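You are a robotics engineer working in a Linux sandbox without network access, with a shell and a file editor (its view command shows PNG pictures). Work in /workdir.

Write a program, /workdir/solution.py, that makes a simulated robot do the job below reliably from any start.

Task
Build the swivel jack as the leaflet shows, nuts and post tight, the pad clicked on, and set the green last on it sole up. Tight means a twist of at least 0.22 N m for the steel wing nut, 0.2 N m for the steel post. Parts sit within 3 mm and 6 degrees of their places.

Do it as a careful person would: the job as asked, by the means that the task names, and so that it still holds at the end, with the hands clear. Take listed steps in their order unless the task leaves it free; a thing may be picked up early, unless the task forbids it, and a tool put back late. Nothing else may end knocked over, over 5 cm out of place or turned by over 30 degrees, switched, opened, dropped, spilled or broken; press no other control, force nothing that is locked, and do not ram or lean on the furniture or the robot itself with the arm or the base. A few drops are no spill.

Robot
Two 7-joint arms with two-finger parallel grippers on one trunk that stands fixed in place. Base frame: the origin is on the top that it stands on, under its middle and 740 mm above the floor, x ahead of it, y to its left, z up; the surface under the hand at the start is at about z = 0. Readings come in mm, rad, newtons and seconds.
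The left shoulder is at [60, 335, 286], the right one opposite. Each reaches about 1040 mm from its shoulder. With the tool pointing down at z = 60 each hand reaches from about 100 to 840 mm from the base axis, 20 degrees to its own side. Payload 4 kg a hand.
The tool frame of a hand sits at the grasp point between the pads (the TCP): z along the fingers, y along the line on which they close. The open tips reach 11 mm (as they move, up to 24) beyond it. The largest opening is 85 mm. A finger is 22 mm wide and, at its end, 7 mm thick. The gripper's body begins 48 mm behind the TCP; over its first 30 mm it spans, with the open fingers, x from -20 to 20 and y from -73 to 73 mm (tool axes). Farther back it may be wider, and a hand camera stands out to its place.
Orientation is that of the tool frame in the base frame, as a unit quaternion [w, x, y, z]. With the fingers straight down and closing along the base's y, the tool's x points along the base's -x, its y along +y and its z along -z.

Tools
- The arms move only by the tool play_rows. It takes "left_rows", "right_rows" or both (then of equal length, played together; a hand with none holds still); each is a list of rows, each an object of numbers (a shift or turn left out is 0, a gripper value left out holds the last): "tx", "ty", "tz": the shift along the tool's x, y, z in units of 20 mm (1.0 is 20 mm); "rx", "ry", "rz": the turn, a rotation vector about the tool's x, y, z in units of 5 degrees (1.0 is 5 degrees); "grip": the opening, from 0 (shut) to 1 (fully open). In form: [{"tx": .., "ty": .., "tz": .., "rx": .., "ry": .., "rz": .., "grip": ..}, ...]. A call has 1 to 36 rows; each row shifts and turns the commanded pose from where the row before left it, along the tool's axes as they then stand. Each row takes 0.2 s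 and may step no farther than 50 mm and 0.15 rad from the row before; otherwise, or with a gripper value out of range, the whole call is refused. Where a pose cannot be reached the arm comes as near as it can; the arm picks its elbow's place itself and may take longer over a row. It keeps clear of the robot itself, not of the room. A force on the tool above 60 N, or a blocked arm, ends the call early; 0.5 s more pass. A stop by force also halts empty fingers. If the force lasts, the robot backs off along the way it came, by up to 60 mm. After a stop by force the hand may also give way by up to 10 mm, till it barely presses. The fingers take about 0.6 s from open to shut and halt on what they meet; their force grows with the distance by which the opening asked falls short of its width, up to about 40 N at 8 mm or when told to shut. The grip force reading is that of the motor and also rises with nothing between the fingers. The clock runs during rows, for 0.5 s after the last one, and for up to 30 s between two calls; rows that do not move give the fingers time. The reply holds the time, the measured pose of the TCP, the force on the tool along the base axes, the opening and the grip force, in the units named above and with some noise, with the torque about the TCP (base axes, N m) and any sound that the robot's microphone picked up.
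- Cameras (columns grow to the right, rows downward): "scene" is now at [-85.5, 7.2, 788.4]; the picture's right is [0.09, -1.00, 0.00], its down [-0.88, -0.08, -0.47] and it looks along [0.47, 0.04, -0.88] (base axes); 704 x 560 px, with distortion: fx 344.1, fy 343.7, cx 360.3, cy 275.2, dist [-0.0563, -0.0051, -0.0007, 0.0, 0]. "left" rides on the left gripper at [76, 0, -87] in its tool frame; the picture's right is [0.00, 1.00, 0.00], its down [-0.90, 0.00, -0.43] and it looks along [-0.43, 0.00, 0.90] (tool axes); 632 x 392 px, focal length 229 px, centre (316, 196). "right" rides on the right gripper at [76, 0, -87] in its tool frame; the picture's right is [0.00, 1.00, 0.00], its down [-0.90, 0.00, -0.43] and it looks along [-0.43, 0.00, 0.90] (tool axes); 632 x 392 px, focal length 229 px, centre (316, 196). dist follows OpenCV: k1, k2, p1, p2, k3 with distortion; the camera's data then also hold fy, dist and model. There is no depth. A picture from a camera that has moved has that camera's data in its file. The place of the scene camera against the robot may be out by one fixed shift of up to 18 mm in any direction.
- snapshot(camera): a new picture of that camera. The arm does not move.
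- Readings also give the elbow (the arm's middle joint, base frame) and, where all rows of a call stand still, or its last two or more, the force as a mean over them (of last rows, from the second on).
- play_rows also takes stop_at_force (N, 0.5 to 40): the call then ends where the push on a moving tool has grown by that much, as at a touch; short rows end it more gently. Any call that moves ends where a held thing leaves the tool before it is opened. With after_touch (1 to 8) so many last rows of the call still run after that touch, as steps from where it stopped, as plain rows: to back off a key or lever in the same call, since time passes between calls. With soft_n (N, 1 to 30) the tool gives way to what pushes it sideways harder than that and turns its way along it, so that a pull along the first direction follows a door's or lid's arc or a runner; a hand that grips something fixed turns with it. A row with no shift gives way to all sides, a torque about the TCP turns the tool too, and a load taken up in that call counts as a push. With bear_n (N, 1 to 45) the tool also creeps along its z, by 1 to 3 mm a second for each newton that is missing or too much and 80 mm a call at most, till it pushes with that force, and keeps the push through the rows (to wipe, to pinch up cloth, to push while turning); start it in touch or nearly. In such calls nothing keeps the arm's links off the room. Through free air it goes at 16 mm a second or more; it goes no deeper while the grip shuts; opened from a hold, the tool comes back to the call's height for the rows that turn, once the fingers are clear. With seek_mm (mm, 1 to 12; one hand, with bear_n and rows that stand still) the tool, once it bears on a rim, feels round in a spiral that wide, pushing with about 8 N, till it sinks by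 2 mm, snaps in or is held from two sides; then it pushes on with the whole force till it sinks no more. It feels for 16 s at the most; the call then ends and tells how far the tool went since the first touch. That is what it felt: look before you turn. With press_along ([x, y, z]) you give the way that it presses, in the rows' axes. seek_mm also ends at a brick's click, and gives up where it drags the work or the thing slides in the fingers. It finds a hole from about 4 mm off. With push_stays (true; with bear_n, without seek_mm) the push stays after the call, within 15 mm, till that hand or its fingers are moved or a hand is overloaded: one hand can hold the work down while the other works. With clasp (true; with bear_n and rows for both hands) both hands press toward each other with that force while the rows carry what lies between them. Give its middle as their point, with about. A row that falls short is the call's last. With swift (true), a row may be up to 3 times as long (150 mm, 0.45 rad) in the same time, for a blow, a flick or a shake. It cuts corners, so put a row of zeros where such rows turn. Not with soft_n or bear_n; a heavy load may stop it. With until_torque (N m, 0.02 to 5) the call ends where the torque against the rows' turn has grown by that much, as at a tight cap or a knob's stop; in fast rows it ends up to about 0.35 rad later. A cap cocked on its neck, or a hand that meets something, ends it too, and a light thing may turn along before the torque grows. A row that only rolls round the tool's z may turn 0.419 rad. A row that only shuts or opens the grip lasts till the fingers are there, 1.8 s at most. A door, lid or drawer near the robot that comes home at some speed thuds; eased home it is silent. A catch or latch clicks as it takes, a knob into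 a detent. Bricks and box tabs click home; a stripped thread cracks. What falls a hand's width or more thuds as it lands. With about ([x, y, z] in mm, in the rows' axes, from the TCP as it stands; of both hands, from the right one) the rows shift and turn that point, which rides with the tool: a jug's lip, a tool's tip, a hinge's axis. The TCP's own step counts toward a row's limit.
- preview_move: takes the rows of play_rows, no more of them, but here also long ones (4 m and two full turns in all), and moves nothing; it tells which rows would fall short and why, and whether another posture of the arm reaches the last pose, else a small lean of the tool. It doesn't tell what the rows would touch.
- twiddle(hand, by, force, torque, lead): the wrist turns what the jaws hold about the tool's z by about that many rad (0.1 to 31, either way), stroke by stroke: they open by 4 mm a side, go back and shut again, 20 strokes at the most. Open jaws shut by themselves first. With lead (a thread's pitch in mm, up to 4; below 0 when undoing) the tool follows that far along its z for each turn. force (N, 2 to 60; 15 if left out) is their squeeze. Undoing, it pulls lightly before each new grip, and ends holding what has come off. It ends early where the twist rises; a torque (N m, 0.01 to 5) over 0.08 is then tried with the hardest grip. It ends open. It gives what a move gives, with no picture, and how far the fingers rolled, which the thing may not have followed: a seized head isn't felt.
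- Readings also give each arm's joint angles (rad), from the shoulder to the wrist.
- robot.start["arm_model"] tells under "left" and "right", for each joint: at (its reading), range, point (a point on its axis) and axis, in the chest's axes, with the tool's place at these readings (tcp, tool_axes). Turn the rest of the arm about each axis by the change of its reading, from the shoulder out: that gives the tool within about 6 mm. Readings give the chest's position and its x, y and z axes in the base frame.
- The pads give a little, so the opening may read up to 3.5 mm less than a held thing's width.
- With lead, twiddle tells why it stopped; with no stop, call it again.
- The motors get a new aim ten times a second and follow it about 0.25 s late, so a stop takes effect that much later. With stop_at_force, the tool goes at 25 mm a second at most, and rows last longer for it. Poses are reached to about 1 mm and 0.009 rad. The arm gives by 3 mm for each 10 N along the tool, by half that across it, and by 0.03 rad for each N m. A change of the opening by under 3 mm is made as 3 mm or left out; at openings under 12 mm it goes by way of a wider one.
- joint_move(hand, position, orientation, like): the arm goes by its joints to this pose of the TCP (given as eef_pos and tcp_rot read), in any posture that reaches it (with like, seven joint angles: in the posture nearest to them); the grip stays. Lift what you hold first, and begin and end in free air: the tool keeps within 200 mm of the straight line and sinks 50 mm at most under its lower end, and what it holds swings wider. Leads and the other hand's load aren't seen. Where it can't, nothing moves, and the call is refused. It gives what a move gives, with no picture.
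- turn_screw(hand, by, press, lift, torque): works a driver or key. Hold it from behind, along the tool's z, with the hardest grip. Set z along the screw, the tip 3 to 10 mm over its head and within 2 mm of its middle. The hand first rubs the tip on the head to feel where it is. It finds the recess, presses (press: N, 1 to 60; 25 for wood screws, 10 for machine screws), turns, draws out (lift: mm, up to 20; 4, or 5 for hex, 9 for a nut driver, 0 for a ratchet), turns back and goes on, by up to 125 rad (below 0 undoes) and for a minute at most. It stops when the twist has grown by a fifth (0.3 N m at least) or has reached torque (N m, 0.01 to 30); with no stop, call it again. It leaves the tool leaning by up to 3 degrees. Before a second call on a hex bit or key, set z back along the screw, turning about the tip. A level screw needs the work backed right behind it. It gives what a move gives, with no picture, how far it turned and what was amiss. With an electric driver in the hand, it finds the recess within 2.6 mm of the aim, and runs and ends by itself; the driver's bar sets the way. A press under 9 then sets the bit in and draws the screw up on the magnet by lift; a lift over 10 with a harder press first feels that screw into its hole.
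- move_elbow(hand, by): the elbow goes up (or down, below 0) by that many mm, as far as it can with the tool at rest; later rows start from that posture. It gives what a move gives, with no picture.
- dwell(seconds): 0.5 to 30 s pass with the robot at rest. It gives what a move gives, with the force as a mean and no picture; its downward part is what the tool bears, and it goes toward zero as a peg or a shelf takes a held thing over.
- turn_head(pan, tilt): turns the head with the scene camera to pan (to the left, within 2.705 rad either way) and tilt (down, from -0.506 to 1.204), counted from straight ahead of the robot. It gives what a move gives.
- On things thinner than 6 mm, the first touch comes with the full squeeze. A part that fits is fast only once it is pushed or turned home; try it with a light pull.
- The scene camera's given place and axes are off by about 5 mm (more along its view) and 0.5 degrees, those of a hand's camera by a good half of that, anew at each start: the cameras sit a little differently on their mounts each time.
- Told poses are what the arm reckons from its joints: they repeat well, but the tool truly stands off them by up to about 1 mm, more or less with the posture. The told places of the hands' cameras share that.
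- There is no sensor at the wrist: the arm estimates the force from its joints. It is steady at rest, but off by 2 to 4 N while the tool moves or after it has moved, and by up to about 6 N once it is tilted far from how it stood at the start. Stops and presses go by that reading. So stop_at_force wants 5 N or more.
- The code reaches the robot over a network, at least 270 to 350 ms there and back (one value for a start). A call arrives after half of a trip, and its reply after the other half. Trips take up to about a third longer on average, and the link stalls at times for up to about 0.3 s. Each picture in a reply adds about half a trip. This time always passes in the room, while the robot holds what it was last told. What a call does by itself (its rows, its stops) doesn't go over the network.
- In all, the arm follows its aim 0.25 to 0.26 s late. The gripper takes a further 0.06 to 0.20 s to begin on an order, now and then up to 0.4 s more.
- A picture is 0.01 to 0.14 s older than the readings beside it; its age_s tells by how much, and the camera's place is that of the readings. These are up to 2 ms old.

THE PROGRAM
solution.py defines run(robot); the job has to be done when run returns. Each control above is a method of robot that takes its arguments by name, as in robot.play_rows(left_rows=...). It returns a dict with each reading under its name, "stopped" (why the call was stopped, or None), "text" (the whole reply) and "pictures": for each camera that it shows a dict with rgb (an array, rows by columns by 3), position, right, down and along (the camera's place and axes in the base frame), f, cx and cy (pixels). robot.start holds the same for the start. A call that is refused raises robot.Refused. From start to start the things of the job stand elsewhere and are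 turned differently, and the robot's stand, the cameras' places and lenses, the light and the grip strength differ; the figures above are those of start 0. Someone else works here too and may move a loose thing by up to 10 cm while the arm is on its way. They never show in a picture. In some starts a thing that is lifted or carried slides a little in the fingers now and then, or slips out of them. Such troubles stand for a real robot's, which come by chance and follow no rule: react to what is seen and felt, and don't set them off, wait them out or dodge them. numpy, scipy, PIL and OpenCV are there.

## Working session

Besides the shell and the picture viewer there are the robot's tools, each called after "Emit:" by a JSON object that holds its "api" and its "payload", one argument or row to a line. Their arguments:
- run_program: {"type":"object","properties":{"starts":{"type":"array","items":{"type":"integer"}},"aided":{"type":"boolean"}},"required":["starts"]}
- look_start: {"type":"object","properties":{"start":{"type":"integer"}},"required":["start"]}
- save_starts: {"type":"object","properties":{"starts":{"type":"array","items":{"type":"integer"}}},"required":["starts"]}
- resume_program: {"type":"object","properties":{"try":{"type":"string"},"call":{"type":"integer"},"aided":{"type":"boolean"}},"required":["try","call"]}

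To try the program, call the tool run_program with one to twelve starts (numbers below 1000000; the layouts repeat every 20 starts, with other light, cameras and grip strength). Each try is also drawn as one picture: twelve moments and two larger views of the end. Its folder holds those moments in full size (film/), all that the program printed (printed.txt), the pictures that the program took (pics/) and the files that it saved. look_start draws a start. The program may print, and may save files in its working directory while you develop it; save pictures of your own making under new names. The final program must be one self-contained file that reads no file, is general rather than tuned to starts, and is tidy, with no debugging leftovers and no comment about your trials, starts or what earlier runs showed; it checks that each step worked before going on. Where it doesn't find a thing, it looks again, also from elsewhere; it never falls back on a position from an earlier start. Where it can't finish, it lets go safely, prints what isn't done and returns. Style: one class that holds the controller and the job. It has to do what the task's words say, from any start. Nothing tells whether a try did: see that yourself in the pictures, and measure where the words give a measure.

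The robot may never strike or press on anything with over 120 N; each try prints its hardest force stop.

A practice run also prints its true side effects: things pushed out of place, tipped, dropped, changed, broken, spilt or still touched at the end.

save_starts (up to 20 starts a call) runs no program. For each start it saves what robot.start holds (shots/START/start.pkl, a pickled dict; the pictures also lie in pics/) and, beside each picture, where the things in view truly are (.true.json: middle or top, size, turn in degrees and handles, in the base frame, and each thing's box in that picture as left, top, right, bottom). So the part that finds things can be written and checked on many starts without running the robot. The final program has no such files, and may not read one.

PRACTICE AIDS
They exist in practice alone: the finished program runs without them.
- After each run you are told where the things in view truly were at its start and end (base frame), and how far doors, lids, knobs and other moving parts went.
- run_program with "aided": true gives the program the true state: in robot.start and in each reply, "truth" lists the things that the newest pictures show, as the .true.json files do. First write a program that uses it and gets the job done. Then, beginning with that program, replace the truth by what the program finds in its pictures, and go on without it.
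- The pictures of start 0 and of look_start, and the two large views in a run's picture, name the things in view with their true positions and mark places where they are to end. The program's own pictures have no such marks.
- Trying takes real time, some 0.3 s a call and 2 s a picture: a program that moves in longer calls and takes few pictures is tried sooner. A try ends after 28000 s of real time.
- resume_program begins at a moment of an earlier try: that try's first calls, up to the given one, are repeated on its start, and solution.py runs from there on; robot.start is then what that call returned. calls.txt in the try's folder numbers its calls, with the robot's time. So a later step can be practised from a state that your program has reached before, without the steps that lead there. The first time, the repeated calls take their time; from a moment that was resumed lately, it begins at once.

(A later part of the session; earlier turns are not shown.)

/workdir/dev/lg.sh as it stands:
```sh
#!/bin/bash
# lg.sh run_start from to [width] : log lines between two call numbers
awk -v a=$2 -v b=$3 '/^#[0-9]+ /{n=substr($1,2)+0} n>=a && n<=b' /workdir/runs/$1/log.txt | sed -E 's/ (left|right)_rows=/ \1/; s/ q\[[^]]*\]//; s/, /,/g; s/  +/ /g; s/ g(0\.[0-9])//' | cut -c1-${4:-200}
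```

```bash
cd /workdir; cat src/i_put.py; cat dev/s_exp.py; cat dev/lq.sh; cat dev/harness.py
```

```text
    def take(self, thing, plan):
        """Grips the thing as planned and lifts it. False if the fingers do not find it."""
        hand, start = plan.hand, self.aimed[plan.hand]
        above = shifted(plan.at, (start[2, 3] - plan.at[2, 3] - 5) * UP)
        self.follow(hand, between(start, above, 5, 4) + between(above, plan.at, 5), plan.opening, stop_at_force=9)
        if self.tool(hand)[2, 3] - plan.at[2, 3] < 3:
            slip = apply(inverse(self.tool(hand)), plan.at[:3, 3]) * (1, 0, 1)
            self.set_opening(hand, 0)
            if -5 < self.width(hand) - plan.width < 3:
                self.note_held(hand, thing, shifted(inverse(plan.grip), slip))
                self.rise(hand, 40, 15)
                return self.holding(hand)
            self.set_opening(hand, plan.opening)
        self.shun(hand, plan.at)
        self.rise(hand, 60)
        return False

    def note_held(self, hand, thing, in_hand):
        thing.hand, thing.in_hand, thing.width, thing.taken = hand, in_hand, self.width(hand), len(self.sounds)
        self.held[hand] = thing

    def holding(self, hand):
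        """Whether the hand still holds its thing. One that has slipped out is forgotten, to be found anew."""
        thing = self.held[hand]
        if thing and self.width(hand) < 0.6 * thing.width:
            thing.T, self.held[hand] = self.tool(hand) @ thing.in_hand, None
            self.forget(thing)
        return self.held[hand] is not None

    def regard(self, hand, view):
        """Measures how the held thing sits in the fingers."""
        thing, tool = self.held[hand], self.tool(hand)
        T = fit(thing.shape, tool @ thing.in_hand, [view], (1.5, 1, 0.3, 0.2, 1, 0.3), (6, 4, 3, 2, 2), axes=tool[:3, :3])
        thing.in_hand = inverse(tool) @ T

    def refit(self, view, parts):
        """Measures the bed again in a new view, and then the built parts named on it."""
        held = [(thing.shape, self.tool(hand) @ thing.in_hand) for hand, thing in self.held.items() if thing]
        level = pose((*self.bed.T[:2, 3], 12), (0, 0, heading(self.bed.T[:3, 0])))
        self.bed.T = fit(BED, level, [view], (1.5, 1.5, 0.3, 0.01, 0.01, 0.3), (5, 3, 2, 2), self.obstacles(self.bed) + held)
        for thing in self.things:
            if thing.built and thing is not self.bed:
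                thing.T = self.bed.T @ thing.on_bed
        for thing in parts:
            if thing is not self.bed:
                thing.T = fit(thing.shape, thing.T, [view], (0.4, 0.4, 0.02, 0.01, 0.01, 0.5), (3, 2, 2),
                              self.obstacles(thing) + held)
                thing.on_bed = inverse(self.bed.T) @ thing.T

    def aim(self, hand, place, seat):
        """Looks at the held thing over its place. Returns the tool's pose that seats it, or None."""
        thing = self.held[hand]
        goal = seat @ inverse(thing.in_hand)
        if not self.travel(hand, self.hover(hand, goal, place.entry + 40), [goal]) or not self.holding(hand):
            return None
        if not place.on:
            return goal
        view = self.look(hand)
        self.regard(hand, view)
        self.refit(view, place.on)
        exact = place.seats()[0]
        turn = yaw_between(exact, self.tool(hand) @ thing.in_hand)
        if place.keyed:
            turn = place.keyed * round(turn / place.keyed)
        return pose(exact[:3, 3], (spin(turn) @ exact)[:3, :3]) @ inverse(thing.in_hand)

    def lower(self, hand, goal, entry, end, force):
        """Lowers the held thing until the tool is `end` above the goal or meets something; returns its height."""
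        mouth, inside = shifted(goal, (entry + 3) * UP), shifted(goal, max(entry - 4, end) * UP)
        if not self.glide(hand, mouth, 12):
            way = between(self.aimed[hand], inside, 1.2) + between(inside, shifted(goal, end * UP), 5)
            self.follow(hand, way, stop_at_force=force)
        return self.height_over(hand, goal)

    def height_over(self, hand, goal):
        return self.tool(hand)[2, 3] - goal[2, 3]

    def press(self, hand, force, **options):
        """Pushes straight down with that force."""
        return self.follow(hand, [self.aimed[hand]] * 3, bear_n=force,
                           press_along=(-self.aimed[hand][2, :3]).tolist(), **options)

    def slide_in(self, hand, place, goal):
        """Slides the held thing onto its shaft or into its hole, feeling for it if need be."""
        self.lower(hand, goal, place.entry, place.drop - 0.7, 9)
        for _ in range(2):
            if self.height_over(hand, goal) > place.drop + 3.5 and self.holding(hand):
                self.rise(hand, 2)
                self.press(hand, 14, seek_mm=4)
        return self.height_over(hand, goal) < place.drop + 3.5 and self.holding(hand)

    def set_down(self, hand, place, goal):
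        self.lower(hand, goal, 4, place.drop / 2 - 0.5, 6)
        return self.holding(hand)

    def holds_fast(self, hand):
        """Whether the held thing withstands a light pull."""
        start = self.aimed[hand]
        self.glide(hand, shifted(start, 6 * UP), 1, stop_at_force=7)
        risen = self.height_over(hand, start)
        self.glide(hand, start, 2)
        return risen < 3 and self.holding(hand)

    def screw_on(self, hand, place, goal):
        """Starts the held thing on its thread, runs it down in half turns and tightens it."""
        thing = self.held[hand]
        self.lower(hand, goal, place.entry, 0, 6)
        turning = rolled(self.aimed[hand] @ thing.in_hand, -place.sweep, 8)
        self.follow(hand, [T @ inverse(thing.in_hand) for T in turning], bear_n=5)
        if not self.holds_fast(hand):
            return False
        axis = (goal @ thing.in_hand)[:2, 3]
        for _ in range(30):
            centred = pose((*axis, self.tool(hand)[2, 3]), upright(self.aimed[hand])[:3, :3])
            self.follow(hand, [self.aimed[hand], centred, *rolled(centred, -180)], thing.width + 8)
            self.set_opening(hand, 0)
            if self.follow(hand, rolled(self.aimed[hand], 180), bear_n=3, until_torque=0.25):
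                if self.height_over(hand, goal) < 3:
                    return self.tighten(hand)
        return False

    def tighten(self, hand):
        return True

    def click_home(self, thing):
        """Presses on the seated thing with the shut fingers, harder and harder until it is heard to snap."""
        hand = min(HANDS, key=lambda hand: gap(self.tool(hand), thing.T)[0])
        top = apply(thing.T, 2 * thing.shape.middle) + finger_tip(0) * UP
        goal = pose(top, upright(self.aimed[hand])[:3, :3])
        if self.travel(hand, shifted(goal, 25 * UP), [goal]):
            self.set_opening(hand, 0)
            self.lower(hand, goal, 6, -4, 6)
            for force in (20, 32, 45):
                if not any("snap" in sound for sound in self.sounds[thing.taken:]):
                    self.press(hand, force)
            self.rise(hand, 50)
        if not any("snap" in sound for sound in self.sounds[thing.taken:]):
            raise RuntimeError(f"the {thing.name} did not click")

    def let_go(self, hand, rise):
        thing = self.held[hand]
        thing.T, thing.hand, thing.views, self.held[hand] = self.tool(hand) @ thing.in_hand, None, [], None
        self.set_opening(hand, thing.width + 9)
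        self.rise(hand, rise)

    def seated(self, thing, hand, T):
        """Looks, if need be from another side, whether the thing sits at T, and if so counts it as built."""
        thing.on_bed = inverse(self.bed.T) @ T
        for again in (False, True):
            view = self.look_at(hand, T[:3, 3], distance=200 + thing.shape.radius) if again else self.look(hand)
            if view is not None:
                thing.built = True
                self.refit(view, [thing])
                thing.built = edge_support(thing.shape, thing.T, [view], self.obstacles(thing)) > 0.16
                if thing.built:
                    return True
        return False

    def deliver(self, hand, seat, place):
        """Puts the held thing in the place. If that fails, it is put down on the board."""
        thing = self.held[hand]
        for _ in range(3):
            goal = self.aim(hand, place, seat)
            if goal is not None:
                seat = goal @ thing.in_hand
                if place.fix(hand, place, goal):
                    turn = spin(yaw_between(goal, self.tool(hand)))
                    self.let_go(hand, place.entry + 45)
                    return self.seated(thing, hand, pose(seat[:3, 3], (turn @ seat)[:3, :3])) if place.on else True
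                self.rise(hand, place.entry + 15, 5)
            if not self.holding(hand):
                return False
            grip = inverse(thing.in_hand)
            self.shun(hand, seat @ grip)
            seat = (self.landing(hand, thing, place, grip, thing.width, self.tool(hand)) or (0, seat))[1]
        self.put_down(hand)
        return False

    def put_down(self, hand):
        """Sets the held thing on a free spot of the board, about as it hangs in the hand."""
        thing = self.held[hand]
        T = self.levelled(thing.shape, self.tool(hand) @ thing.in_hand)
        for spot in self.free_spots(thing):
            goal = self.settled(thing.shape, shifted(T, spot - apply(T, thing.shape.middle))) @ inverse(thing.in_hand)
            if self.travel(hand, self.hover(hand, goal, 25), [goal]):
                break
        lowest = apply(self.tool(hand) @ thing.in_hand, thing.shape.corners)[:, 2].min()
        self.glide(hand, shifted(self.aimed[hand], -lowest * UP), 4, stop_at_force=7)
        self.let_go(hand, 60)

    # ------------------------------------------------------------ places

    def place(self, seats, **more):
        """Where a part can go: its seats, the turn between alike ones (0: any), and how it is put there."""
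        usual = dict(on=[], keyed=0, entry=0, drop=0, slant=51, sweep=0, fix=self.slide_in)
        return Record(seats=seats, **{**usual, **more})

    def place_on(self, base, x, y, z, entry, offset=np.eye(4), **more):
        """A place over a point of a built part, z above the bed's underside, reached `entry` below first touch."""
        def seats():
            return [pose((*apply(base.T, (x, y, 0))[:2], self.bed.T[2, 3] + z), self.bed.T[:3, :3]) @ offset]
        return self.place(seats, on=[base], entry=entry, **more)

    def free_spots(self, thing):
        """A few spots on the board with room around them for the thing and a hand, and last its own."""
        shape, others, apart = thing.shape, self.obstacles(thing)[2:], []
        spots = [apply(self.bed.T, (x, y, 0)) for x in range(-330, 331, 30) for y in range(-45, 166, 30)]
        spots = [(min(np.linalg.norm((apply(T, other.skin) - spot)[:, :2], axis=1).min() for other, T in others), spot)
                 for spot in spots if np.allclose(self.floor_under(spot + turned((shape.radius + 12, 0))), 12, atol=2)]
        spots.sort(key=lambda pair: np.linalg.norm(pair[1][:2] - (380, 0)) / 12 - min(pair[0], shape.radius + 55))
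        for room, spot in spots:
            if len(apart) < 4 and room > shape.radius + 12 and all(np.linalg.norm(spot - other) > 80 for other in apart):
                apart.append(spot)
        return [*apart, apply(thing.T, shape.middle)]

    def leading_to(self, place, thing, poses):
        """Those of the poses from which the thing could be taken to the place with little trouble."""
        actual, rated = thing.T, []
        for T in poses:
            thing.T = T
            rated += [(plan.cost, T) for plan in islice(self.plans(thing, place), 1)]
        thing.T = actual
        return [T for cost, T in rated if cost < min(cost for cost, _ in rated) + 1.5]

    def resting_places(self, thing, place):
        """Places on the board from which the thing is easier to take: standing, or else lying another way."""
        shape, spots = thing.shape, self.free_spots(thing)

        def laid(turns):
            return [self.settled(shape, pose(spot) @ turn @ pose(-shape.middle)) for turn in turns for spot in spots]
        if thing.name != "index pin":
            standing = self.leading_to(place, thing, laid(map(spin, range(0, shape.period or 1, 30))))
            if standing:
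                place = self.place(lambda: standing, keyed=shape.period, fix=self.set_down)
                yield place
        if tilt_of(thing.T) > 45:
            level = self.levelled(shape, self.aliases(thing)[0])
            lying = self.leading_to(place, thing, laid(spin(yaw - heading(level[:3, 2])) @ pose(turn=level[:3, :3])
                                                       for yaw in range(0, 360, 45)))
            if lying:
                yield self.place(lambda: lying, keyed=360, drop=2, fix=self.set_down)

    def fetch(self, name, place, near):
        """Picks up a part of that name in a grip that suits the place, by way of the board if no one grip serves."""
        for _ in range(8):
            thing = self.loose(name, near)
            for target in chain([place], self.resting_places(thing, place)):
                plan = self.approach(thing, target)
                if plan or not self.knows(thing):
                    break
            if plan is None:
                self.forget(thing)
            elif self.take(thing, plan):
                if target is place:
                    return thing, plan
                self.deliver(plan.hand, plan.seat, target)
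            near = apply(thing.T, thing.shape.middle)
        raise RuntimeError(f"the {name} could not be picked up")

    def fit_part(self, name, place):
        """Fetches a part of that name and puts it in its place."""
        near = None
        for _ in range(4):
            thing, plan = self.fetch(name, place, near)
            if self.deliver(plan.hand, plan.seat, place):
                return thing
            near = apply(thing.T, thing.shape.middle)
        raise RuntimeError(f"the {name} could not be put in its place")

def script(J,P):
    n=layout(P); P.log('layout',n)
    if n==5:
      for h,side in (('left',1),('right',-1)):
        U=shifted(pointing_down(180+33*side),(420,480*side,330)); J.travel(h,U); S=twisted(U,0,spin(33*side)[:3,0]*50*side,U[:3,3]); J.glide(h,S)
        S2=twisted(S,0,UP*-100*side,S[:3,3]); J.glide(h,S2); J.glide(h,upright(S2)); J.untwist(h); J.travel(h,U)
    J.survey(); B=J.bed
    def step(f,*a,**k):
        try: return f(*a,**k)
        except RuntimeError as e: P.log('FAILED',e)
    def M(h,txt): J.call('dwell',seconds=.5); P.log('   TORQUE',txt,J.reading[h+'_moment'][2],J.reading['right_moment'][2])
    def tighten(h):
        t=J.held[h]; M(h,'stop'); J.set_opening(h,t.width+8); M(h,'open'); J.follow(h,rolled(J.aimed[h],-180)); J.set_opening(h,0)
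        if t.name=='post' or n==2:
            J.call('twiddle',hand=h,by=1.2,force=30,torque=0.35,lead=1.25); M(h,'after twiddle'); return True
        J.follow(h,rolled(J.aimed[h],60,2),until_torque=0.35); M(h,'stop2'); J.set_opening(h,t.width+8); M(h,'open')
        if n==6:
            J.set_opening(h,0)
            for i in range(8): J.follow(h,rolled(J.aimed[h],6,3)); M(h,'more')
            J.set_opening(h,t.width+8); M(h,'open')
        return True
    J.tighten=tighten
    scr=dict(slant=1,sweep=240,fix=J.screw_on)
    def foot(): return J.fit_part("spindle foot",J.place_on(B,SPINDLE,0,10,26,keyed=180))
    def block(): return step(J.fit_part,"index block",J.place_on(B,INDEX,0,10,12,keyed=180))
    def arm(F):
        step(J.fit_part,"bearing ring",J.place_on(F,0,0,28,39)); return J.fit_part("swivel arm",J.place_on(F,0,0,36,31,keyed=360))
    def last(F): step(J.set_last,J.place_on(F,0,0,86,30,pose((-LAST_HOLE,0,LAST_HEIGHT),(180,0,0)),keyed=360))
    if n in (0,1,2,6):
        F=foot(); y=53*(-1)**n; step(J.fit_part,"washer",J.place_on(B,SPINDLE,y,20,16,drop=3)); step(J.fit_part,"wing nut",J.place_on(B,SPINDLE,y,24,12,**scr))
    if n==8:
        block(); F=foot(); A=arm(F); step(J.fit_part,"collar",J.place_on(F,0,0,50,17)); step(J.fit_part,"index pin",J.place_on(A,88,0,20,30))
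    if n in (3,5):
        J.holds_fast=lambda h:True
        F=foot(); Q=J.fit_part("post",J.place_on(F,0,0,58,9,**scr)); Q=J.fit_part("brass pin",J.place_on(Q,0,0,74,12)); last(Q)
    if n==4:
        block(); F=foot(); A=arm(F)
        for name,z in (("sleeve",50),("spacer",108),("spacer",118),("saddle",128)): S=J.fit_part(name,J.place_on(A,140,0,z,138-z))
        J.click_home(J.fit_part("pad",J.place_on(S,0,0,144,6)))
#!/bin/bash
# lq.sh run from to [width] : like lg.sh without confirms, pictures, forces
awk -v a=$2 -v b=$3 '/^#[0-9]+ /{n=substr($1,2)+0} n>=a && n<=b' /workdir/runs/$1/log.txt | grep -vE "^    confirm.*True|pic[0-9]+$|approach.*None" | sed -E 's/ (left|right)_rows=/ \1/; s/ q\[[^]]*\]//; s/, /,/g; s/  +/ /g; s/ g[0-9.]+//; s/ c0//; s/ M\[[^,]*,[^,]*,([^]]*)\]/ Mz\1/; s/stopped in row ([0-9]+) \([a-z]* hand\):/r\1/; s/; the commanded pose.*//' | cut -c1-${4:-170}

# ---- dev harness
import pickle, time, traceback, sys
np.set_printoptions(suppress=True, precision=1, linewidth=220)
def rv(T): return np.r_[T[:3,3],np.degrees(Rotation.from_matrix(T[:3,:3]).as_rotvec())]
class Proxy:
    def __init__(s, robot, base=0):
        s.r=robot; s.pics=0; s.h='left'; s.start=robot.start; s.Refused=robot.Refused; s.n=base; s.rec=[s.strip(robot.start)]; s.f=open('log.txt','w'); s.t=robot.start.get('time_s',0); s.cpu=time.process_time()
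    def strip(s,o): return {k:({c:{a:b for a,b in p.items() if a!='rgb'} for c,p in v.items()} if k=='pictures' else v) for k,v in o.items()}
    def log(s,*a): print(*a,file=s.f,flush=True)
    def __getattr__(s,name):
        def f(**kw):
            cpu=time.process_time()-s.cpu
            try: o=getattr(s.r,name)(**kw)
            except s.Refused as e: s.n+=1; s.log('REFUSED',name,e); s.rec.append(str(e)); raise
            s.rec.append(s.strip(o)); s.cpu=time.process_time()
            s.n+=1; s.rec[-1]['kw']=kw; s.rec[-1]['name']=name
            h=s.h=kw.get('hand') or ('left' if 'left_rows' in kw else 'right' if 'right_rows' in kw else s.h); opt={k:(len(v) if k.endswith('rows') else v) for k,v in kw.items() if k not in('position','orientation','like','press_along')}
            if h+'_eef_pos' in o:
                s.t=o['time_s']; extra=[l for l in o['text'].split('\n') if not l.startswith(('left_','right_','left joints','right joints','time_s','chest','head','truth'))]
                s.log(f"#{s.n} t{s.t:.0f} c{cpu:.0f} {name if name!='play_rows' else ''} {' '.join(f'{k}={v}' for k,v in opt.items())} p{o[h+'_eef_pos']} F{o[h+'_wrist_force']} M{o[h+'_moment']} w{o[h+'_gripper_width']} g{o[h+'_grasp_force']} q{np.round(o[h+'_joint angles'],1).tolist()}",' '.join(extra).replace("the force on the tool changed by as much as was asked; the commanded pose now lies on the row's line, as far along as the tool got","FORCE")[:330])
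            elif name=='snapshot': s.pics+=1; s.log(f'#{s.n} c{cpu:.0f} pic{s.pics}')
            elif 'every row is in' not in o['text']: s.log(f"#{s.n} c{cpu:.1f} {name} {opt}", o['text'][:200].replace('\n',' ') if name!='snapshot' and 'every row is in' not in o['text'] else '')
            return o
        return f
def state_of(J):
    def th(t): return {k:v for k,v in vars(t).items() if k not in('shape','views')}
    return dict(mount=J.mount,wood=J.wood,home=J.fixtures[-1][1],things=[th(t) for t in J.things])
def restore(J,st):
    J.mount,J.wood=st['mount'],st['wood']; J.set_out(st['home']); J.things=[Record(**t,shape=KINDS.get(t['name'],BED),views=[]) for t in st['things']]; J.bed=J.things[0]
    for t in J.things:
        t.score=getattr(t,'score',1.0)
        if t.hand: J.held[t.hand]=t
def brief(x):
    if isinstance(x,np.ndarray) and x.shape==(4,4): return str(rv(x))
    if isinstance(x,Record):
        if hasattr(x,'name') and hasattr(x,'T'): return f"<{x.name} {rv(x.T)} s{getattr(x,'score',0):.2f}>"
        if hasattr(x,'grip'): return f"<plan {x.hand} c{x.cost:.1f} at{rv(x.at)[:3]} lean{tilt_of(x.grip@pose(turn=(0,180,0))):.0f} slant{tilt_of(x.at@pose(turn=(0,180,0))):.0f} open{x.opening}>"
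        return '.'
    if isinstance(x,(float,np.floating)): return f'{x:.2f}'
    if isinstance(x,(list,tuple)): return '['+' '.join(map(brief,x[:4]))+']'
    return str(x)[:40]
def instrument(J,P):
    def wrap(name):
        g=getattr(J,name)
        def f(*a,**k):
            before={id(t):(t.T,getattr(t,'in_hand',None)) for t in J.things}; bed=J.bed.T if J.bed else None
            r=g(*a,**k); extra=''
            if name=='regard':
                t=J.held[a[0]]; o=before[id(t)][1]; extra=f"moved {t.in_hand[:3,3]-o[:3,3]} turn {o[:3,:3]@turn_between(o,t.in_hand)} sup {edge_support(t.shape,J.tool(a[0])@t.in_hand,[a[1]]):.2f}"
            if name=='refit': extra=' '.join(f"{t.name} {t.T[:3,3]-before[id(t)][0][:3,3]} yaw{yaw_between(before[id(t)][0],t.T):.2f} sup{edge_support(t.shape,t.T,[a[0]],J.obstacles(t)):.2f}" for t in [J.bed]+[p for p in a[1] if p is not J.bed])
            if name=='confirm': extra=f"by {a[0].T[:3,3]-before[id(a[0])][0][:3,3]}"
            if name=='spot': extra=' '.join(brief(t) for t in J.things if id(t) not in before)
            if name!='spot' or extra: P.log('   ',name,' '.join(map(brief,a)) if name not in('refit','spot') else '','->',brief(r),extra)
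            if name in STEPS: pickle.dump(state_of(J),open(f'state_{P.n}.pkl','wb')); P.log('=====',name,brief(a[0]) if a else '',f'done at call {P.n} t {P.t}')
            return r
        setattr(J,name,f)
    for name in TRACED+STEPS:
        if hasattr(J,name): wrap(name)
LAYOUTS={0: [444, 119, 295], 1: [482, 251, 311], 2: [369, 75, 325], 3: [442, 125, 253], 4: [433, 156, 294], 5: [407, 214, 299], 6: [364, 96, 340], 7: [438, 142, 349], 8: [413, 201, 346], 9: [458, -46, 360], 10: [470, 274, 328], 11: [468, 276, 257], 12: [411, 207, 313], 13: [422, 182, 284], 14: [404, 221, 332], 15: [449, 98, 317], 16: [460, -15, 361], 17: [456, 296, 343], 18: [443, 123, 280], 19: [435, 150, 355]}
def layout(P): return min(LAYOUTS,key=lambda n:np.abs(np.array(LAYOUTS[n])-P.start['left_eef_pos']).sum())
STEPS=['survey','fit_part','set_last']
TRACED=['spot','confirm','approach','take','regard','refit','aim','lower','slide_in','seated','untwist','hand_over','screw_on','click_home','put_down','set_down','holds_fast','tighten','shun']
def run(robot):
    P=Proxy(robot,RESUME[0] if RESUME else 0); J=JackBuilder(P); instrument(J,P)
    try:
        if RESUME: restore(J,pickle.loads(RESUME[1]))
        script(J,P)
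    except Exception:
        P.log(traceback.format_exc()); print(traceback.format_exc()[-300:])
    finally:
        pickle.dump(state_of(J),open(f'state_{P.n}.pkl','wb')); pickle.dump(P.rec,open('replies.pkl','wb')); P.log('end',P.n,'cpu',time.process_time())
```

```bash
cd /workdir; cat src/c_vis.py src/d_find.py; cat dev/dw.py; cat dev/mk.py
```

```text
# ---------------------------------------------------------------- measuring in pictures

def project(view, points):
    local = (points - view.T[:3, 3]) @ view.T[:3, :3]
    depth = np.maximum(local[..., 2:], 1.0)
    return local[..., :2] / depth * view.f + view.centre, depth[..., 0]


def on_level(view, pixels, z):
    """Where the pixels' rays meet a level plane."""
    pixels = np.asarray(pixels, float)
    rays = np.concatenate([(pixels - view.centre) / view.f, np.ones_like(pixels[..., :1])], -1) @ view.T[:3, :3].T
    return view.T[:3, 3] + rays * (z - view.T[2, 3]) / np.minimum(rays[..., 2:], -1e-3)


def in_picture(view, points):
    pixel, depth = project(view, points)
    height, width = view.free.shape
    inside = (depth > 20) & (pixel > 3).all(-1) & (pixel < (width - 4, height - 4)).all(-1)
    pixel = np.where(inside[..., None], pixel, 0).round().astype(int)
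    return inside & view.free[pixel[..., 1], pixel[..., 0]]


def hidden_by(shape, eye, points):
    hidden = np.zeros(len(points), bool)
    for piece in shape.solids:
        near = points @ piece.planes[:, :3].T + piece.planes[:, 3] + 0.15
        fall = near - (piece.planes[:, :3] @ eye + piece.planes[:, 3] + 0.15)
        t = near / np.where(np.abs(fall) < 1e-9, 1e-9, fall)
        hidden |= np.where(fall > 0, t, 0.0).max(1) < np.where(fall > 0, 1.0, t).min(1)
    return hidden


def unhidden(view, points, others):
    """Which of the points the camera sees past the fingers and the other (shape, pose) pairs."""
    seen, eye = in_picture(view, points), view.T[:3, 3]
    low, high = np.minimum(points.min(0), eye), np.maximum(points.max(0), eye)
    for shape, T in others:
        corners = apply(T, shape.corners)
        if (corners.min(0) < high).all() and (corners.max(0) > low).all() and seen.any():
            back = inverse(T)
            seen[seen] = ~hidden_by(shape, apply(back, eye), apply(back, points[seen]))
    return seen


def visible_edges(shape, T, view, others=()):
    toward = apply(inverse(T), view.T[:3, 3]) - shape.points
    a, b = (toward * shape.first).sum(1) > 0, (toward * shape.second).sum(1) > 0
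    index = np.flatnonzero((a != b) | (shape.sharp & a))
    return index[unhidden(view, apply(T, shape.points[index]), [(shape, T), *others])]


def in_the_way(shape, T, views, others):
    """Those of the others that hide some of the shape in one of the views."""
    points = apply(T, shape.skin[::5])
    ends = np.vstack([points, *(view.T[:3, 3] for view in views)])
    low, high = ends.min(0), ends.max(0)
    return [(other, place) for other, place in others for corners in [apply(place, other.corners)]
            if (corners.min(0) < high).all() and (corners.max(0) > low + 0.5).all() for back in [inverse(place)]
            if any(hidden_by(other, apply(back, view.T[:3, 3]), apply(back, points)).any() for view in views)]


def match_edges(shape, T, view, index, reach):
    """For each edge sample, the nearest step in the picture across that edge."""
    points = apply(T, shape.points[index])
    pixel, depth = project(view, points)
    along = project(view, points + shape.tangents[index] @ T[:3, :3].T)[0] - pixel
    normal = unit(along)[:, ::-1] * (1, -1)
    offsets = np.arange(-reach - 1, reach + 1.01, 0.5)
    at = (pixel[:, None] + offsets[:, None] * normal[:, None]).astype(np.float32)
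    profile = cv2.remap(view.tones, at[..., 0], at[..., 1], cv2.INTER_LINEAR, borderMode=cv2.BORDER_REPLICATE)
    slope = np.linalg.norm(profile[:, 2:] - profile[:, :-2], axis=2)
    left, mid, right = slope[:, :-2], slope[:, 1:-1], slope[:, 2:]
    strength = mid / (mid + 0.03) * ((mid >= left) & (mid >= right))
    best = np.arange(len(index)), (strength * np.exp(-0.5 * (offsets[2:-2] / (0.6 * reach)) ** 2)).argmax(1)
    left, mid, right = left[best], mid[best], right[best]
    miss = offsets[2:-2][best[1]] + 0.25 * np.clip((right - left) / np.maximum(2 * mid - left - right, 1e-6), -1, 1)
    sight = (pixel - view.centre) / view.f
    pull = np.c_[normal, -(normal * sight).sum(1)] * (view.f / depth)[:, None] @ view.T[:3, :3].T
    return Record(points=points, pull=pull, miss=miss, strength=strength[best] ** 2,
                  length=np.minimum(np.linalg.norm(along, axis=1), 4.0))


def slopes(match, centre):
    """How the matched edges move in the picture with a shift and with a turn about the centre."""
    return np.c_[match.pull, np.radians(np.cross(match.points - centre, match.pull))]


def robust_step(J, matches, reach, prior, moved):
    miss = np.concatenate([m.miss for m in matches])
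    trust = np.concatenate([m.strength * m.length for m in matches]) * 0.3
    step = np.zeros(len(moved))
    for _ in range(4):
        weighted = J.T * (trust / (1 + ((miss - J @ step) / (0.25 * reach)) ** 2))
        step = np.linalg.solve(weighted @ J + prior, weighted @ miss - prior @ moved)
    return step


def fit(shape, T, views, slack, reaches=(6, 4, 3, 2, 2), others=(), axes=np.eye(3)):
    """The pose near T whose edges match the views; slack bounds its shifts and turns along the axes."""
    frame = np.kron(np.eye(2), axes)
    prior, moved = frame @ np.diag(1 / np.square(slack)) @ frame.T, np.zeros(6)
    others = in_the_way(shape, T, views, others)
    for reach in reaches:
        centre = apply(T, shape.middle)
        matches = [match_edges(shape, T, view, index, reach) for view in views
                   for index in [visible_edges(shape, T, view, others)] if len(index)]
        if not matches:
            break
        step = robust_step(np.vstack([slopes(m, centre) for m in matches]), matches, reach, prior, moved)
        moved += step
        T = twisted(T, step[:3], step[3:], centre)
    return T


def edge_support(shape, T, views, others=()):
    """The share of the shape's visible edges that the views show, from 0 to 1."""
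    got = total = 0.0
    for view in views:
        index = visible_edges(shape, T, view, others)
        if len(index):
            m = match_edges(shape, T, view, index, 2)
            got += (m.length * m.strength * np.exp(-0.5 * (m.miss / 0.7) ** 2)).sum()
            total += m.length.sum()
    return got / (total + 5)


def calibrate(shape, T, views):
    """How the camera truly sits on its mount, and the pose of a level thing seen in all the views."""
    mount, moved = np.eye(4), np.zeros(12)
    prior = np.diag(1 / np.square([4, 4, 4, 0.4, 0.4, 0.4, 30, 30, 0.02, 0.01, 0.01, 10]))
    for reach in (14, 12, 10, 10, 8, 8, 6, 6, 4, 4, 3, 3, 2, 2, 2):
        blocks, matches = [], []
        for view in views:
            view.T = view.told @ mount
            index = visible_edges(shape, T, view)
            if len(index) > 20:
                matches.append(match_edges(shape, T, view, index, reach))
                own = -slopes(matches[-1], view.T[:3, 3]) @ np.kron(np.eye(2), view.T[:3, :3])
                blocks.append(np.c_[own, slopes(matches[-1], T[:3, 3])])
        step = robust_step(np.vstack(blocks), matches, reach, prior, moved)
        moved += step
        mount, T = mount @ pose(step[:3], step[3:6]), twisted(T, step[6:9], step[9:], T[:3, 3])
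    for view in views:
        view.T = view.told @ mount
    return Record(mount=mount, T=T, support=edge_support(shape, T, views))


# ---------------------------------------------------------------- finding things by colour

def chroma(rgb):
    tones = np.log(cv2.GaussianBlur(rgb.astype(np.float32), (0, 0), 0.7) + 6)
    return tones[..., ::2] - tones[..., 1:2]


def wood_tint(view):
    """The colour cast of the bench top, which fills most of a view from above."""
    rows, columns = np.nonzero(view.free[::4, ::4])
    spots = on_level(view, 4 * np.c_[columns, rows], 0)
    bench = (np.abs(spots[:, :2] - (300, 100)) < (220, 500)).all(1)
    tints = view.chroma[::4, ::4][rows[bench], columns[bench]]
    warmth = tints[:, 0] - tints[:, 1]
    return np.median(tints[warmth > np.percentile(warmth, 40)], axis=0)


def colours_of(tints):
    """The colour of each pixel, from its tint against the wood's."""
    red, blue = np.moveaxis(tints, -1, 0)
    return np.select([(red < -0.4) & (red + blue < -0.6), red < -0.27, (blue < -0.27) & (red < 0.3),
                      (red > 0.25) & (blue > -0.1 - red / 5), blue - 0.6 * red > 0.21],
                     [GREEN, TEAL, GOLD, RED, GREY], WOOD).astype(np.uint8)


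def fill(canvas, pixels, value):
    outline = cv2.convexHull((np.clip(pixels, -2e4, 2e4) * 16).astype(np.int32))
    cv2.fillConvexPoly(canvas, outline, value, shift=4)


def paint(canvas, shape, T, view, corner=(0, 0), value=None):
    """Draws the shape's pieces from the back to the front, each in its colour or all in one value."""
    pieces = [(apply(T, piece.corners), piece.colour) for piece in shape.solids]
    for points, colour in sorted(pieces, key=lambda piece: -piece[0].mean(0) @ view.T[:3, 2]):
        depth = (points - view.T[:3, 3]) @ view.T[:3, 2] - 30
        ahead = depth > 0
        share = depth[ahead, None] / (depth[ahead, None] - depth[~ahead])
        cut = points[ahead, None] + share[..., None] * (points[~ahead] - points[ahead, None])
        if ahead.any():
            pixels = project(view, np.vstack([points[ahead], cut.reshape(-1, 3)]))[0]
            fill(canvas, pixels - corner, colour if value is None else value)


def colour_match(shape, T, view, evidence, reach=0):
    """How well the shape's outline fits the evidence of its colour, and the best shift in pixels."""
    corners = apply(T, shape.corners)
    pixels = project(view, corners)[0]
    corner, size = np.floor(pixels.min(0)) - 5, np.ceil(np.ptp(pixels, axis=0)).astype(int) + 11
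    if size.max() > 700:
        return 0.0, np.zeros(2)
    drawn = np.zeros(size[::-1], np.uint8)
    paint(drawn, shape, T, view, corner)
    inside, covered = (drawn == shape.colour).astype(np.float32), (drawn > 0).astype(np.uint8)
    if shape.colour == GREY:  # steel mirrors the wood except where it faces up
        top = np.full(size[::-1], 0.15, np.float32)
        fill(top, pixels[corners[:, 2] > corners[:, 2].max() - 9 * np.sin(np.radians(tilt_of(T))) - 1] - corner, 1)
        inside *= top
    for x, y, radius, low, high in shape.holes:
        z = high if T[2, 2] > 0 else low
        if z is not None:
            fill(inside, project(view, apply(T, turned((radius, z), x=x, y=y, sides=12)))[0] - corner, 0)
    around = cv2.dilate(covered, np.ones((7, 7), np.uint8)) > covered
    stencil = (inside / max(inside.sum(), 1) - around / max(around.sum(), 1)).astype(np.float32)
    window = cv2.warpAffine(evidence, np.c_[np.eye(2), reach - corner], tuple(size + 2 * reach),
                            flags=cv2.INTER_NEAREST, borderValue=0.3)
    _, best, _, at = cv2.minMaxLoc(cv2.matchTemplate(window, stencil, cv2.TM_CCORR))
    return max(best, 0.0), np.array(at, float) - reach


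def evidence_of(view, colour, others):
    """1 where the view shows the colour, 0 where not, and a little where other things are in the way."""
    covered = (~view.free).astype(np.uint8)
    for shape, T in others:
        if shape.solids[0].colour != WOOD:
            paint(covered, shape, T, view, value=1)
    covered = cv2.dilate(covered, np.ones((3, 3), np.uint8)) > 0
    return np.where(covered, 0.3, view.colours == colour).astype(np.float32)


def blobs(view, evidence):
    """Patches of the colour, as their pixel and their area in mm2 on the bench."""
    mask = cv2.morphologyEx((evidence > 0.5).astype(np.uint8), cv2.MORPH_OPEN, np.ones((2, 2), np.uint8))
    _, _, stats, centres = cv2.connectedComponentsWithStats(cv2.dilate(mask, np.ones((3, 3), np.uint8)))
    depth = project(view, on_level(view, centres[1:], 20))[1]
    return zip(centres[1:], stats[1:, cv2.CC_STAT_AREA] * (depth / view.f) ** 2)


import sys,glob,json,pickle,time;sys.path.append('/workdir/dev')
import os; os.chdir('/workdir')
_s=''.join(open(_f).read() for _f in sorted(glob.glob('/workdir/src/[a-k]_*.py'))); open('/tmp/all.py','w').write(_s); exec(compile(_s,'/tmp/all.py','exec'))
import cam
np.set_printoptions(suppress=True,precision=2,linewidth=200)
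def mkview(p):
    c=cam.load(p); R=np.column_stack([c['right'],c['down'],c['along']]); R=Rotation.from_matrix(R).as_matrix()
    v=Record(name=p,rgb=c['rgb'],T=pose(c['position'],R),f=c['f'],centre=np.array([c['cx']-.5,c['cy']-.5])); v.told=v.T.copy()
    v.tones=cv2.GaussianBlur(np.sqrt(c['rgb'].astype('f4')/255),(0,0),.6)
    free=np.ones(c['rgb'].shape[:2],np.uint8)
    cv2.fillPoly(free,[np.array([[0,392],[0,380],[85,302],[150,285],[212,225],[250,225],[250,270],[228,310],[228,345],[405,345],[405,310],[385,270],[385,225],[430,225],[490,285],[550,300],[632,370],[632,392]])],0)
    v.free=free>0
    return v
def views(run,cam_): return [mkview(f[:-4]) for f in sorted(glob.glob(f'runs/{run}/pics/*_{cam_}.png'))]
def asc(v): return dict(position=v.T[:3,3],right=v.T[:3,0],down=v.T[:3,1],along=v.T[:3,2],f=v.f,cx=v.centre[0]+.5,cy=v.centre[1]+.5,rgb=v.rgb)
def overlay(v,items,size=300,others=(),pad=1.25,text=None):
    shape,T=items[0]; px,_=project(v,apply(T,shape.corners)); c=(px.min(0)+px.max(0))/2; S=size/(min(700,np.ptp(px,axis=0).max()*pad)+6)
    M=np.array([[S,0,size/2-S*c[0]],[0,S,size/2-S*c[1]]]); im=cv2.warpAffine(v.rgb[:,:,::-1],M,(size,size),flags=cv2.INTER_CUBIC)
    for shape,T in items:
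        for p in project(v,apply(T,shape.points[visible_edges(shape,T,v,others)]))[0]:
            q=(p*S+M[:,2]); cv2.circle(im,tuple((q*16).astype(int)),12,(255,0,255),-1,cv2.LINE_AA,4)
    cv2.putText(im,text or getattr(v,'name','').split('/')[-1],(2,10),0,.35,(0,255,255),1)
    return im
def sheet(ims,cols,out='view/a.png'):
    h=max(i.shape[0] for i in ims); w=max(i.shape[1] for i in ims); M=np.zeros((-(-len(ims)//cols)*h,cols*w,3),'u1')
    for k,i in enumerate(ims): M[k//cols*h:k//cols*h+i.shape[0],k%cols*w:k%cols*w+i.shape[1]]=i
    cv2.imwrite(out,M)
def rv(T): return np.r_[T[:3,3],np.degrees(Rotation.from_matrix(T[:3,:3]).as_rotvec())]
def truth(n):
    T={}
    for f in glob.glob(f'shots/{n%20}/pics/*.true.json'):
        for x in json.load(open(f))['things']: T[(x['name'],tuple(x['centre']))]=x
    return list(T.values())
def truebed(n):
    p=[t for t in truth(n) if t['name']=='brass last pin'][0]['centre']; return pose((p[0]-186.9,p[1]+189.9,12),(0,0,-90))
def near(V,P,n,dmax=300):
    out=[(np.linalg.norm(v.T[:3,3]-P),i) for i,v in enumerate(V) if unhidden(v,P+box((-12,12),(-12,12),(0,)),()).all()]
    return [V[i] for d,i in sorted(out)[:n] if d<dmax]
exec(open('/workdir/dev/harness.py').read())
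NAMES={'spindle foot':'spindle foot','steel washer':'washer','index block':'index block','brass bearing ring':'bearing ring','swivel arm':'swivel arm','black collar':'collar','brass last pin':'brass pin','red index pin':'index pin','long toe sleeve':'sleeve','yellow spacer':'spacer','toe saddle':'saddle','green last':'last','steel wing nut':'wing nut','steel post':'post','rubber toe pad':'pad'}
def rdir(run): return glob.glob(f'/workdir/runs/{run}*')[0] if '_start' not in run else '/workdir/runs/'+run
def replay(run,call=None):
    """controller in the saved state at or before `call`, and all views of the run by call number"""
    d=rdir(run); R=pickle.load(open(d+'/replies.pkl','rb')); J=JackBuilder(Record(start=R[0]))
    ns=sorted(int(f.split('_')[-1][:-4]) for f in glob.glob(d+'/state_*.pkl')); base=ns[-1]-len(R)+1
    n=ns[0] if call is None else max([k for k in ns if k<=call] or ns[:1]); restore(J,pickle.load(open(f'{d}/state_{n}.pkl','rb')))
    snaps=[i for i,r in enumerate(R) if isinstance(r,dict) and i and r.get('name','snapshot' if r.get('pictures') else '')=='snapshot']
    files=sorted(glob.glob(d+'/pics/*.png'))[-len(snaps):] if snaps else []; V={}
    for i,r in enumerate(R):
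        if isinstance(r,dict) and 'left_eef_pos' in r: J.reading=r
        if i in snaps:
            f=files[snaps.index(i)]; h=f.split('_')[-1][:-4]; c=dict(r['pictures'][h]); c['rgb']=cam.load(f[:-4])['rgb']; v=J.view_of(h,c); v.rgb=c['rgb']; v.name=f'#{i+base} {h}'; v.hand=h; v.tool=J.tool(h) if h in HANDS else None; v.reading=J.reading; V[i+base]=v
    return J,V
def compare(J,n):
    out=[]
    for t in truth(n):
        if t['name'] not in NAMES: continue
        c=[(np.linalg.norm(apply(x.T,x.shape.middle)-t['centre']),x) for x in J.things if x.name==NAMES[t['name']]]
        if not c: out.append(f"{t['name']} MISSING {t['centre']}"); continue
        d,x=min(c,key=lambda a:a[0]); tl=tilt_of(x.T)
        if d>2.5 or abs(tl-t['tilt'])>5 or x.score<.25: out.append(f"{x.name} d{d:.1f} tilt {tl:.0f}/{t['tilt']} s{x.score:.2f}")
    return out
"""mk.py [script.py [run call]] : builds solution.py; 'final' builds it without the harness"""
import sys,glob
src=''.join(open(f).read() for f in sorted(glob.glob('/workdir/src/[a-k]_*.py')))
if sys.argv[1:]==['final']: out=src+open('/workdir/src/z_run.py').read()
else:
    out=src+open('/workdir/dev/harness.py').read()
    out+=open(sys.argv[1]).read() if len(sys.argv)>1 else 'def script(J,P): J.build()\n'
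    out+='RESUME=%r\n'%(None if len(sys.argv)<3 else (int(sys.argv[3]),open(f'/workdir/runs/{sys.argv[2]}/state_{sys.argv[3]}.pkl','rb').read()),)
open('/workdir/solution.py','w').write(out); compile(out,'s','exec')
```

```bash
cd /workdir; for s in 3 5 4 8; do echo == $s; grep -E "=====|FAILED|Error" runs/013_start$s/log.txt | cut -c1-200; done; ls runs/013_start3
```

```text
== 3
===== survey  done at call 34 t 55.9
===== fit_part spindle foot done at call 49 t 91.6
    raise RuntimeError(f"the {name} was not found")
RuntimeError: the post was not found
== 5
===== survey  done at call 54 t 107.9
===== fit_part spindle foot done at call 69 t 141.0
===== fit_part post done at call 103 t 224.4
===== fit_part brass pin done at call 122 t 283.4
FAILED the last could not be picked up
== 4
===== survey  done at call 34 t 51.6
===== fit_part index block done at call 70 t 111.6
===== fit_part spindle foot done at call 85 t 132.5
===== fit_part bearing ring done at call 104 t 165.2
===== fit_part swivel arm done at call 119 t 194.0
===== fit_part sleeve done at call 152 t 275.8
===== fit_part spacer done at call 167 t 301.6
===== fit_part spacer done at call 185 t 329.6
===== fit_part saddle done at call 200 t 353.7
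    raise RuntimeError(f"the {name} was not found")
RuntimeError: the pad was not found
== 8
===== survey  done at call 25 t 42.7
===== fit_part index block done at call 40 t 77.1
===== fit_part spindle foot done at call 55 t 101.2
===== fit_part bearing ring done at call 100 t 214.5
===== fit_part swivel arm done at call 115 t 244.6
===== fit_part collar done at call 130 t 271.1
===== fit_part index pin done at call 165 t 343.8
calls.txt
film
film.png
log.txt
pics
printed.txt
replies.pkl
solution.py
state_34.pkl
state_454.pkl
state_49.pkl
```

```bash
cd /workdir; dev/lq.sh 013_start3 49 100 190 | head -90
```

```text
 refit -> None bed [-0. 0. -0.2] yaw0.00 sup0.34 spindle foot [-0.6 0.4 -1.8] yaw0.23 sup0.26
 seated <spindle foot [298.4 183.3 21.6 -0. -0. 90.3] s0.26> left [298.9 183.3 21.8 -0. 0. 90.1] -> True 
 fit_part spindle foot . -> <spindle foot [298.4 183.3 21.6 -0. -0. 90.3] s0.26> 
===== fit_part spindle foot done at call 49 t 91.6
#51 t96 left10 p[171.8,-62.8,91.1] F[0.9,0.6,-0.5] Mz0.09 w85.1 
 approach <post [171.8 -62.5 0. -0. 0. 5.6] s0.48> . -> <plan left.8 at[171.8 -62.5 26. ] lean0 slant0 open43.4> 
#54 t102 left15 stop_at_force=9 p[172.3,-62.9,25.8] F[2.5,-1.5,0.5] Mz0.19 w43.7 
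#55 t104 left1 p[172.3,-62.9,25.9] F[2.7,-1.6,-0.1] Mz0.17 w25.5 
#56 t105 left3 p[172.4,-63.1,66.4] F[1.0,-0.2,-0.2] Mz-0.2 w25.5 
 take <post [171.8 -62.5 0. -0. 0. 5.6] s0.48> <plan left.8 at[171.8 -62.5 26. ] lean0 slant0 open43.4> -> True 
#58 t109 left10 p[298.7,183.9,144.4] F[-1.1,-0.8,-2.0] Mz-0.14 w25.5 
 regard left . -> None moved [-0.8 -0.2 0.1] turn [ 0. -0.7 0. ] sup 0.31
 refit -> None bed [ 1.2 -0.6 0.2] yaw0.01 sup0.42 spindle foot [ 1.1 -1.4 0.2] yaw-0.10 sup0.38
 aim left . [298.4 183.3 69.6 0. 0. 75. ] -> [ 299.7 182.8 95.7 -126.9 -126.9 -0.8] 
#60 t111 left4 p[299.0,183.0,107.1] F[0.3,-2.0,-0.7] Mz0.07 w25.5 
#61 t113 left7 stop_at_force=6 p[300.1,183.2,103.0] F[2.2,-0.8,0.4] Mz0.01 w25.5 r7 FORCE
 lower left [ 299.7 182.8 95.7 -126.9 -126.9 -0.8] 9 0 6 -> 7.33 
#62 t120 left30 bear_n=5 p[299.7,182.4,102.0] F[2.9,1.8,2.4] Mz0.03 w25.5 
#63 t124 left10 p[298.6,180.8,100.9] F[1.5,-1.1,-0.3] Mz-0.13 w33.4 
#64 t126 left1 p[298.8,181.7,100.7] F[0.5,0.5,0.4] Mz-0.16 w25.5 
#65 t128 left8 bear_n=3 until_torque=0.25 p[298.6,182.1,100.7] F[1.2,0.0,0.4] Mz0.0 w25.5 r2 the torque grew by the amount asked
#66 t132 left10 p[299.7,181.7,100.4] F[-1.0,-0.4,0.1] Mz0.05 w33.4 
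#67 t133 left1 p[299.7,182.0,100.6] F[0.0,1.1,0.0] Mz0.05 w25.5 
#68 t138 left8 bear_n=3 until_torque=0.25 p[300.9,182.2,99.9] F[1.7,0.3,2.9] Mz-0.11 w25.5 
#69 t143 left10 p[298.0,181.4,98.6] F[0.1,-1.4,-1.0] Mz0.08 w33.4 
#70 t144 left1 p[298.4,181.6,98.7] F[1.4,-0.9,1.2] Mz0.02 w25.5 
#71 t151 left8 bear_n=3 until_torque=0.25 p[302.1,182.7,98.2] F[7.9,2.5,2.0] Mz0.16 w25.5 
#72 t156 left10 p[295.6,180.5,96.8] F[0.7,1.0,-0.3] Mz-0.02 w33.4 
#73 t157 left1 p[295.7,180.9,97.4] F[0.1,0.3,0.9] Mz0.02 w25.8 
#74 t164 left8 bear_n=3 until_torque=0.25 p[303.7,182.3,98.0] F[11.8,2.0,4.6] Mz-0.06 w25.5 
#75 t169 left10 p[291.4,180.7,94.6] F[1.2,-0.7,-1.4] Mz0.18 w33.1 
#76 t170 left1 p[291.7,180.0,94.8] F[1.3,-3.3,-0.1] Mz0.08 w25.5 
#77 t177 left8 bear_n=3 until_torque=0.25 p[303.3,182.2,98.1] F[19.8,3.7,4.3] Mz-0.07 w25.1 
#78 t182 left10 p[287.3,180.2,95.2] F[0.9,-1.1,0.4] Mz0.06 w33.4 
#79 t184 left1 p[287.5,179.9,95.3] F[1.7,-1.9,1.2] Mz0.07 w25.5 
#80 t190 left8 bear_n=3 until_torque=0.25 p[298.9,182.7,99.8] F[18.7,3.5,6.3] Mz0.01 w25.5 
#81 t195 left10 p[288.2,178.8,96.7] F[-0.5,0.2,0.2] Mz0.07 w33.4 
#82 t196 left1 p[287.8,181.1,96.8] F[0.0,3.8,1.0] Mz0.03 w25.5 
#83 t203 left8 bear_n=3 until_torque=0.25 p[295.1,182.2,98.8] F[10.3,4.9,5.9] Mz-0.01 w25.5 
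#84 t208 left10 p[292.9,178.5,96.7] F[1.2,0.1,-0.1] Mz-0.09 w33.4 
#85 t210 left1 p[292.6,181.7,97.5] F[-1.2,8.5,3.3] Mz-0.07 w25.5 
#86 t218 left8 bear_n=3 until_torque=0.25 p[294.0,182.3,96.4] F[1.4,6.2,4.3] Mz-0.04 w25.5 
#87 t223 left10 p[298.6,179.2,95.7] F[-0.1,0.9,1.6] Mz0.09 w33.8 
#88 t224 left1 p[297.7,182.0,95.9] F[-1.1,7.6,2.3] Mz0.09 w25.8 
#89 t231 left8 bear_n=3 until_torque=0.25 p[290.6,181.0,94.9] F[-12.7,5.2,3.3] Mz0.0 w25.8 
#90 t236 left10 p[308.4,180.9,96.8] F[3.3,2.6,0.9] Mz-0.09 w33.4 
#91 t237 left1 p[313.8,182.4,99.0] F[12.9,5.2,4.4] Mz-0.25 w0.0 
#92 t239 left8 bear_n=3 until_torque=0.25 p[315.2,180.9,98.7] F[2.4,1.5,0.5] Mz-0.07 w0.0 r2 the torque grew by the amount asked
#93 t242 left10 p[297.3,183.8,99.2] F[1.3,-1.0,0.1] Mz-0.02 w33.8 left hand out of reach,approached as far as the arm can: row 6 (row 6: joint 6,7 at its end (1 is at the shoulder); short by
#94 t243 left1 p[295.7,184.5,99.4] F[-4.3,1.8,1.0] Mz-0.03 w25.8 
#95 t249 left8 bear_n=3 until_torque=0.25 p[292.8,181.5,99.2] F[-8.6,-8.1,3.3] Mz-0.14 w25.8 
#96 t254 left10 p[302.3,186.9,99.0] F[-3.0,1.8,3.0] Mz-0.12 w33.8 
#97 t256 left1 p[298.9,188.7,99.7] F[-15.6,7.8,7.1] Mz-0.13 w25.5 
#98 t261 left8 bear_n=3 until_torque=0.25 p[300.0,184.4,102.2] F[-8.9,-6.1,0.1] Mz0.11 w25.5 
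#99 t267 left10 p[302.9,185.3,102.9] F[1.0,-1.0,1.7] Mz-0.03 w33.4 
#100 t268 left1 p[302.7,185.5,102.8] F[-1.6,0.0,2.1] Mz-0.01 w25.5 
```

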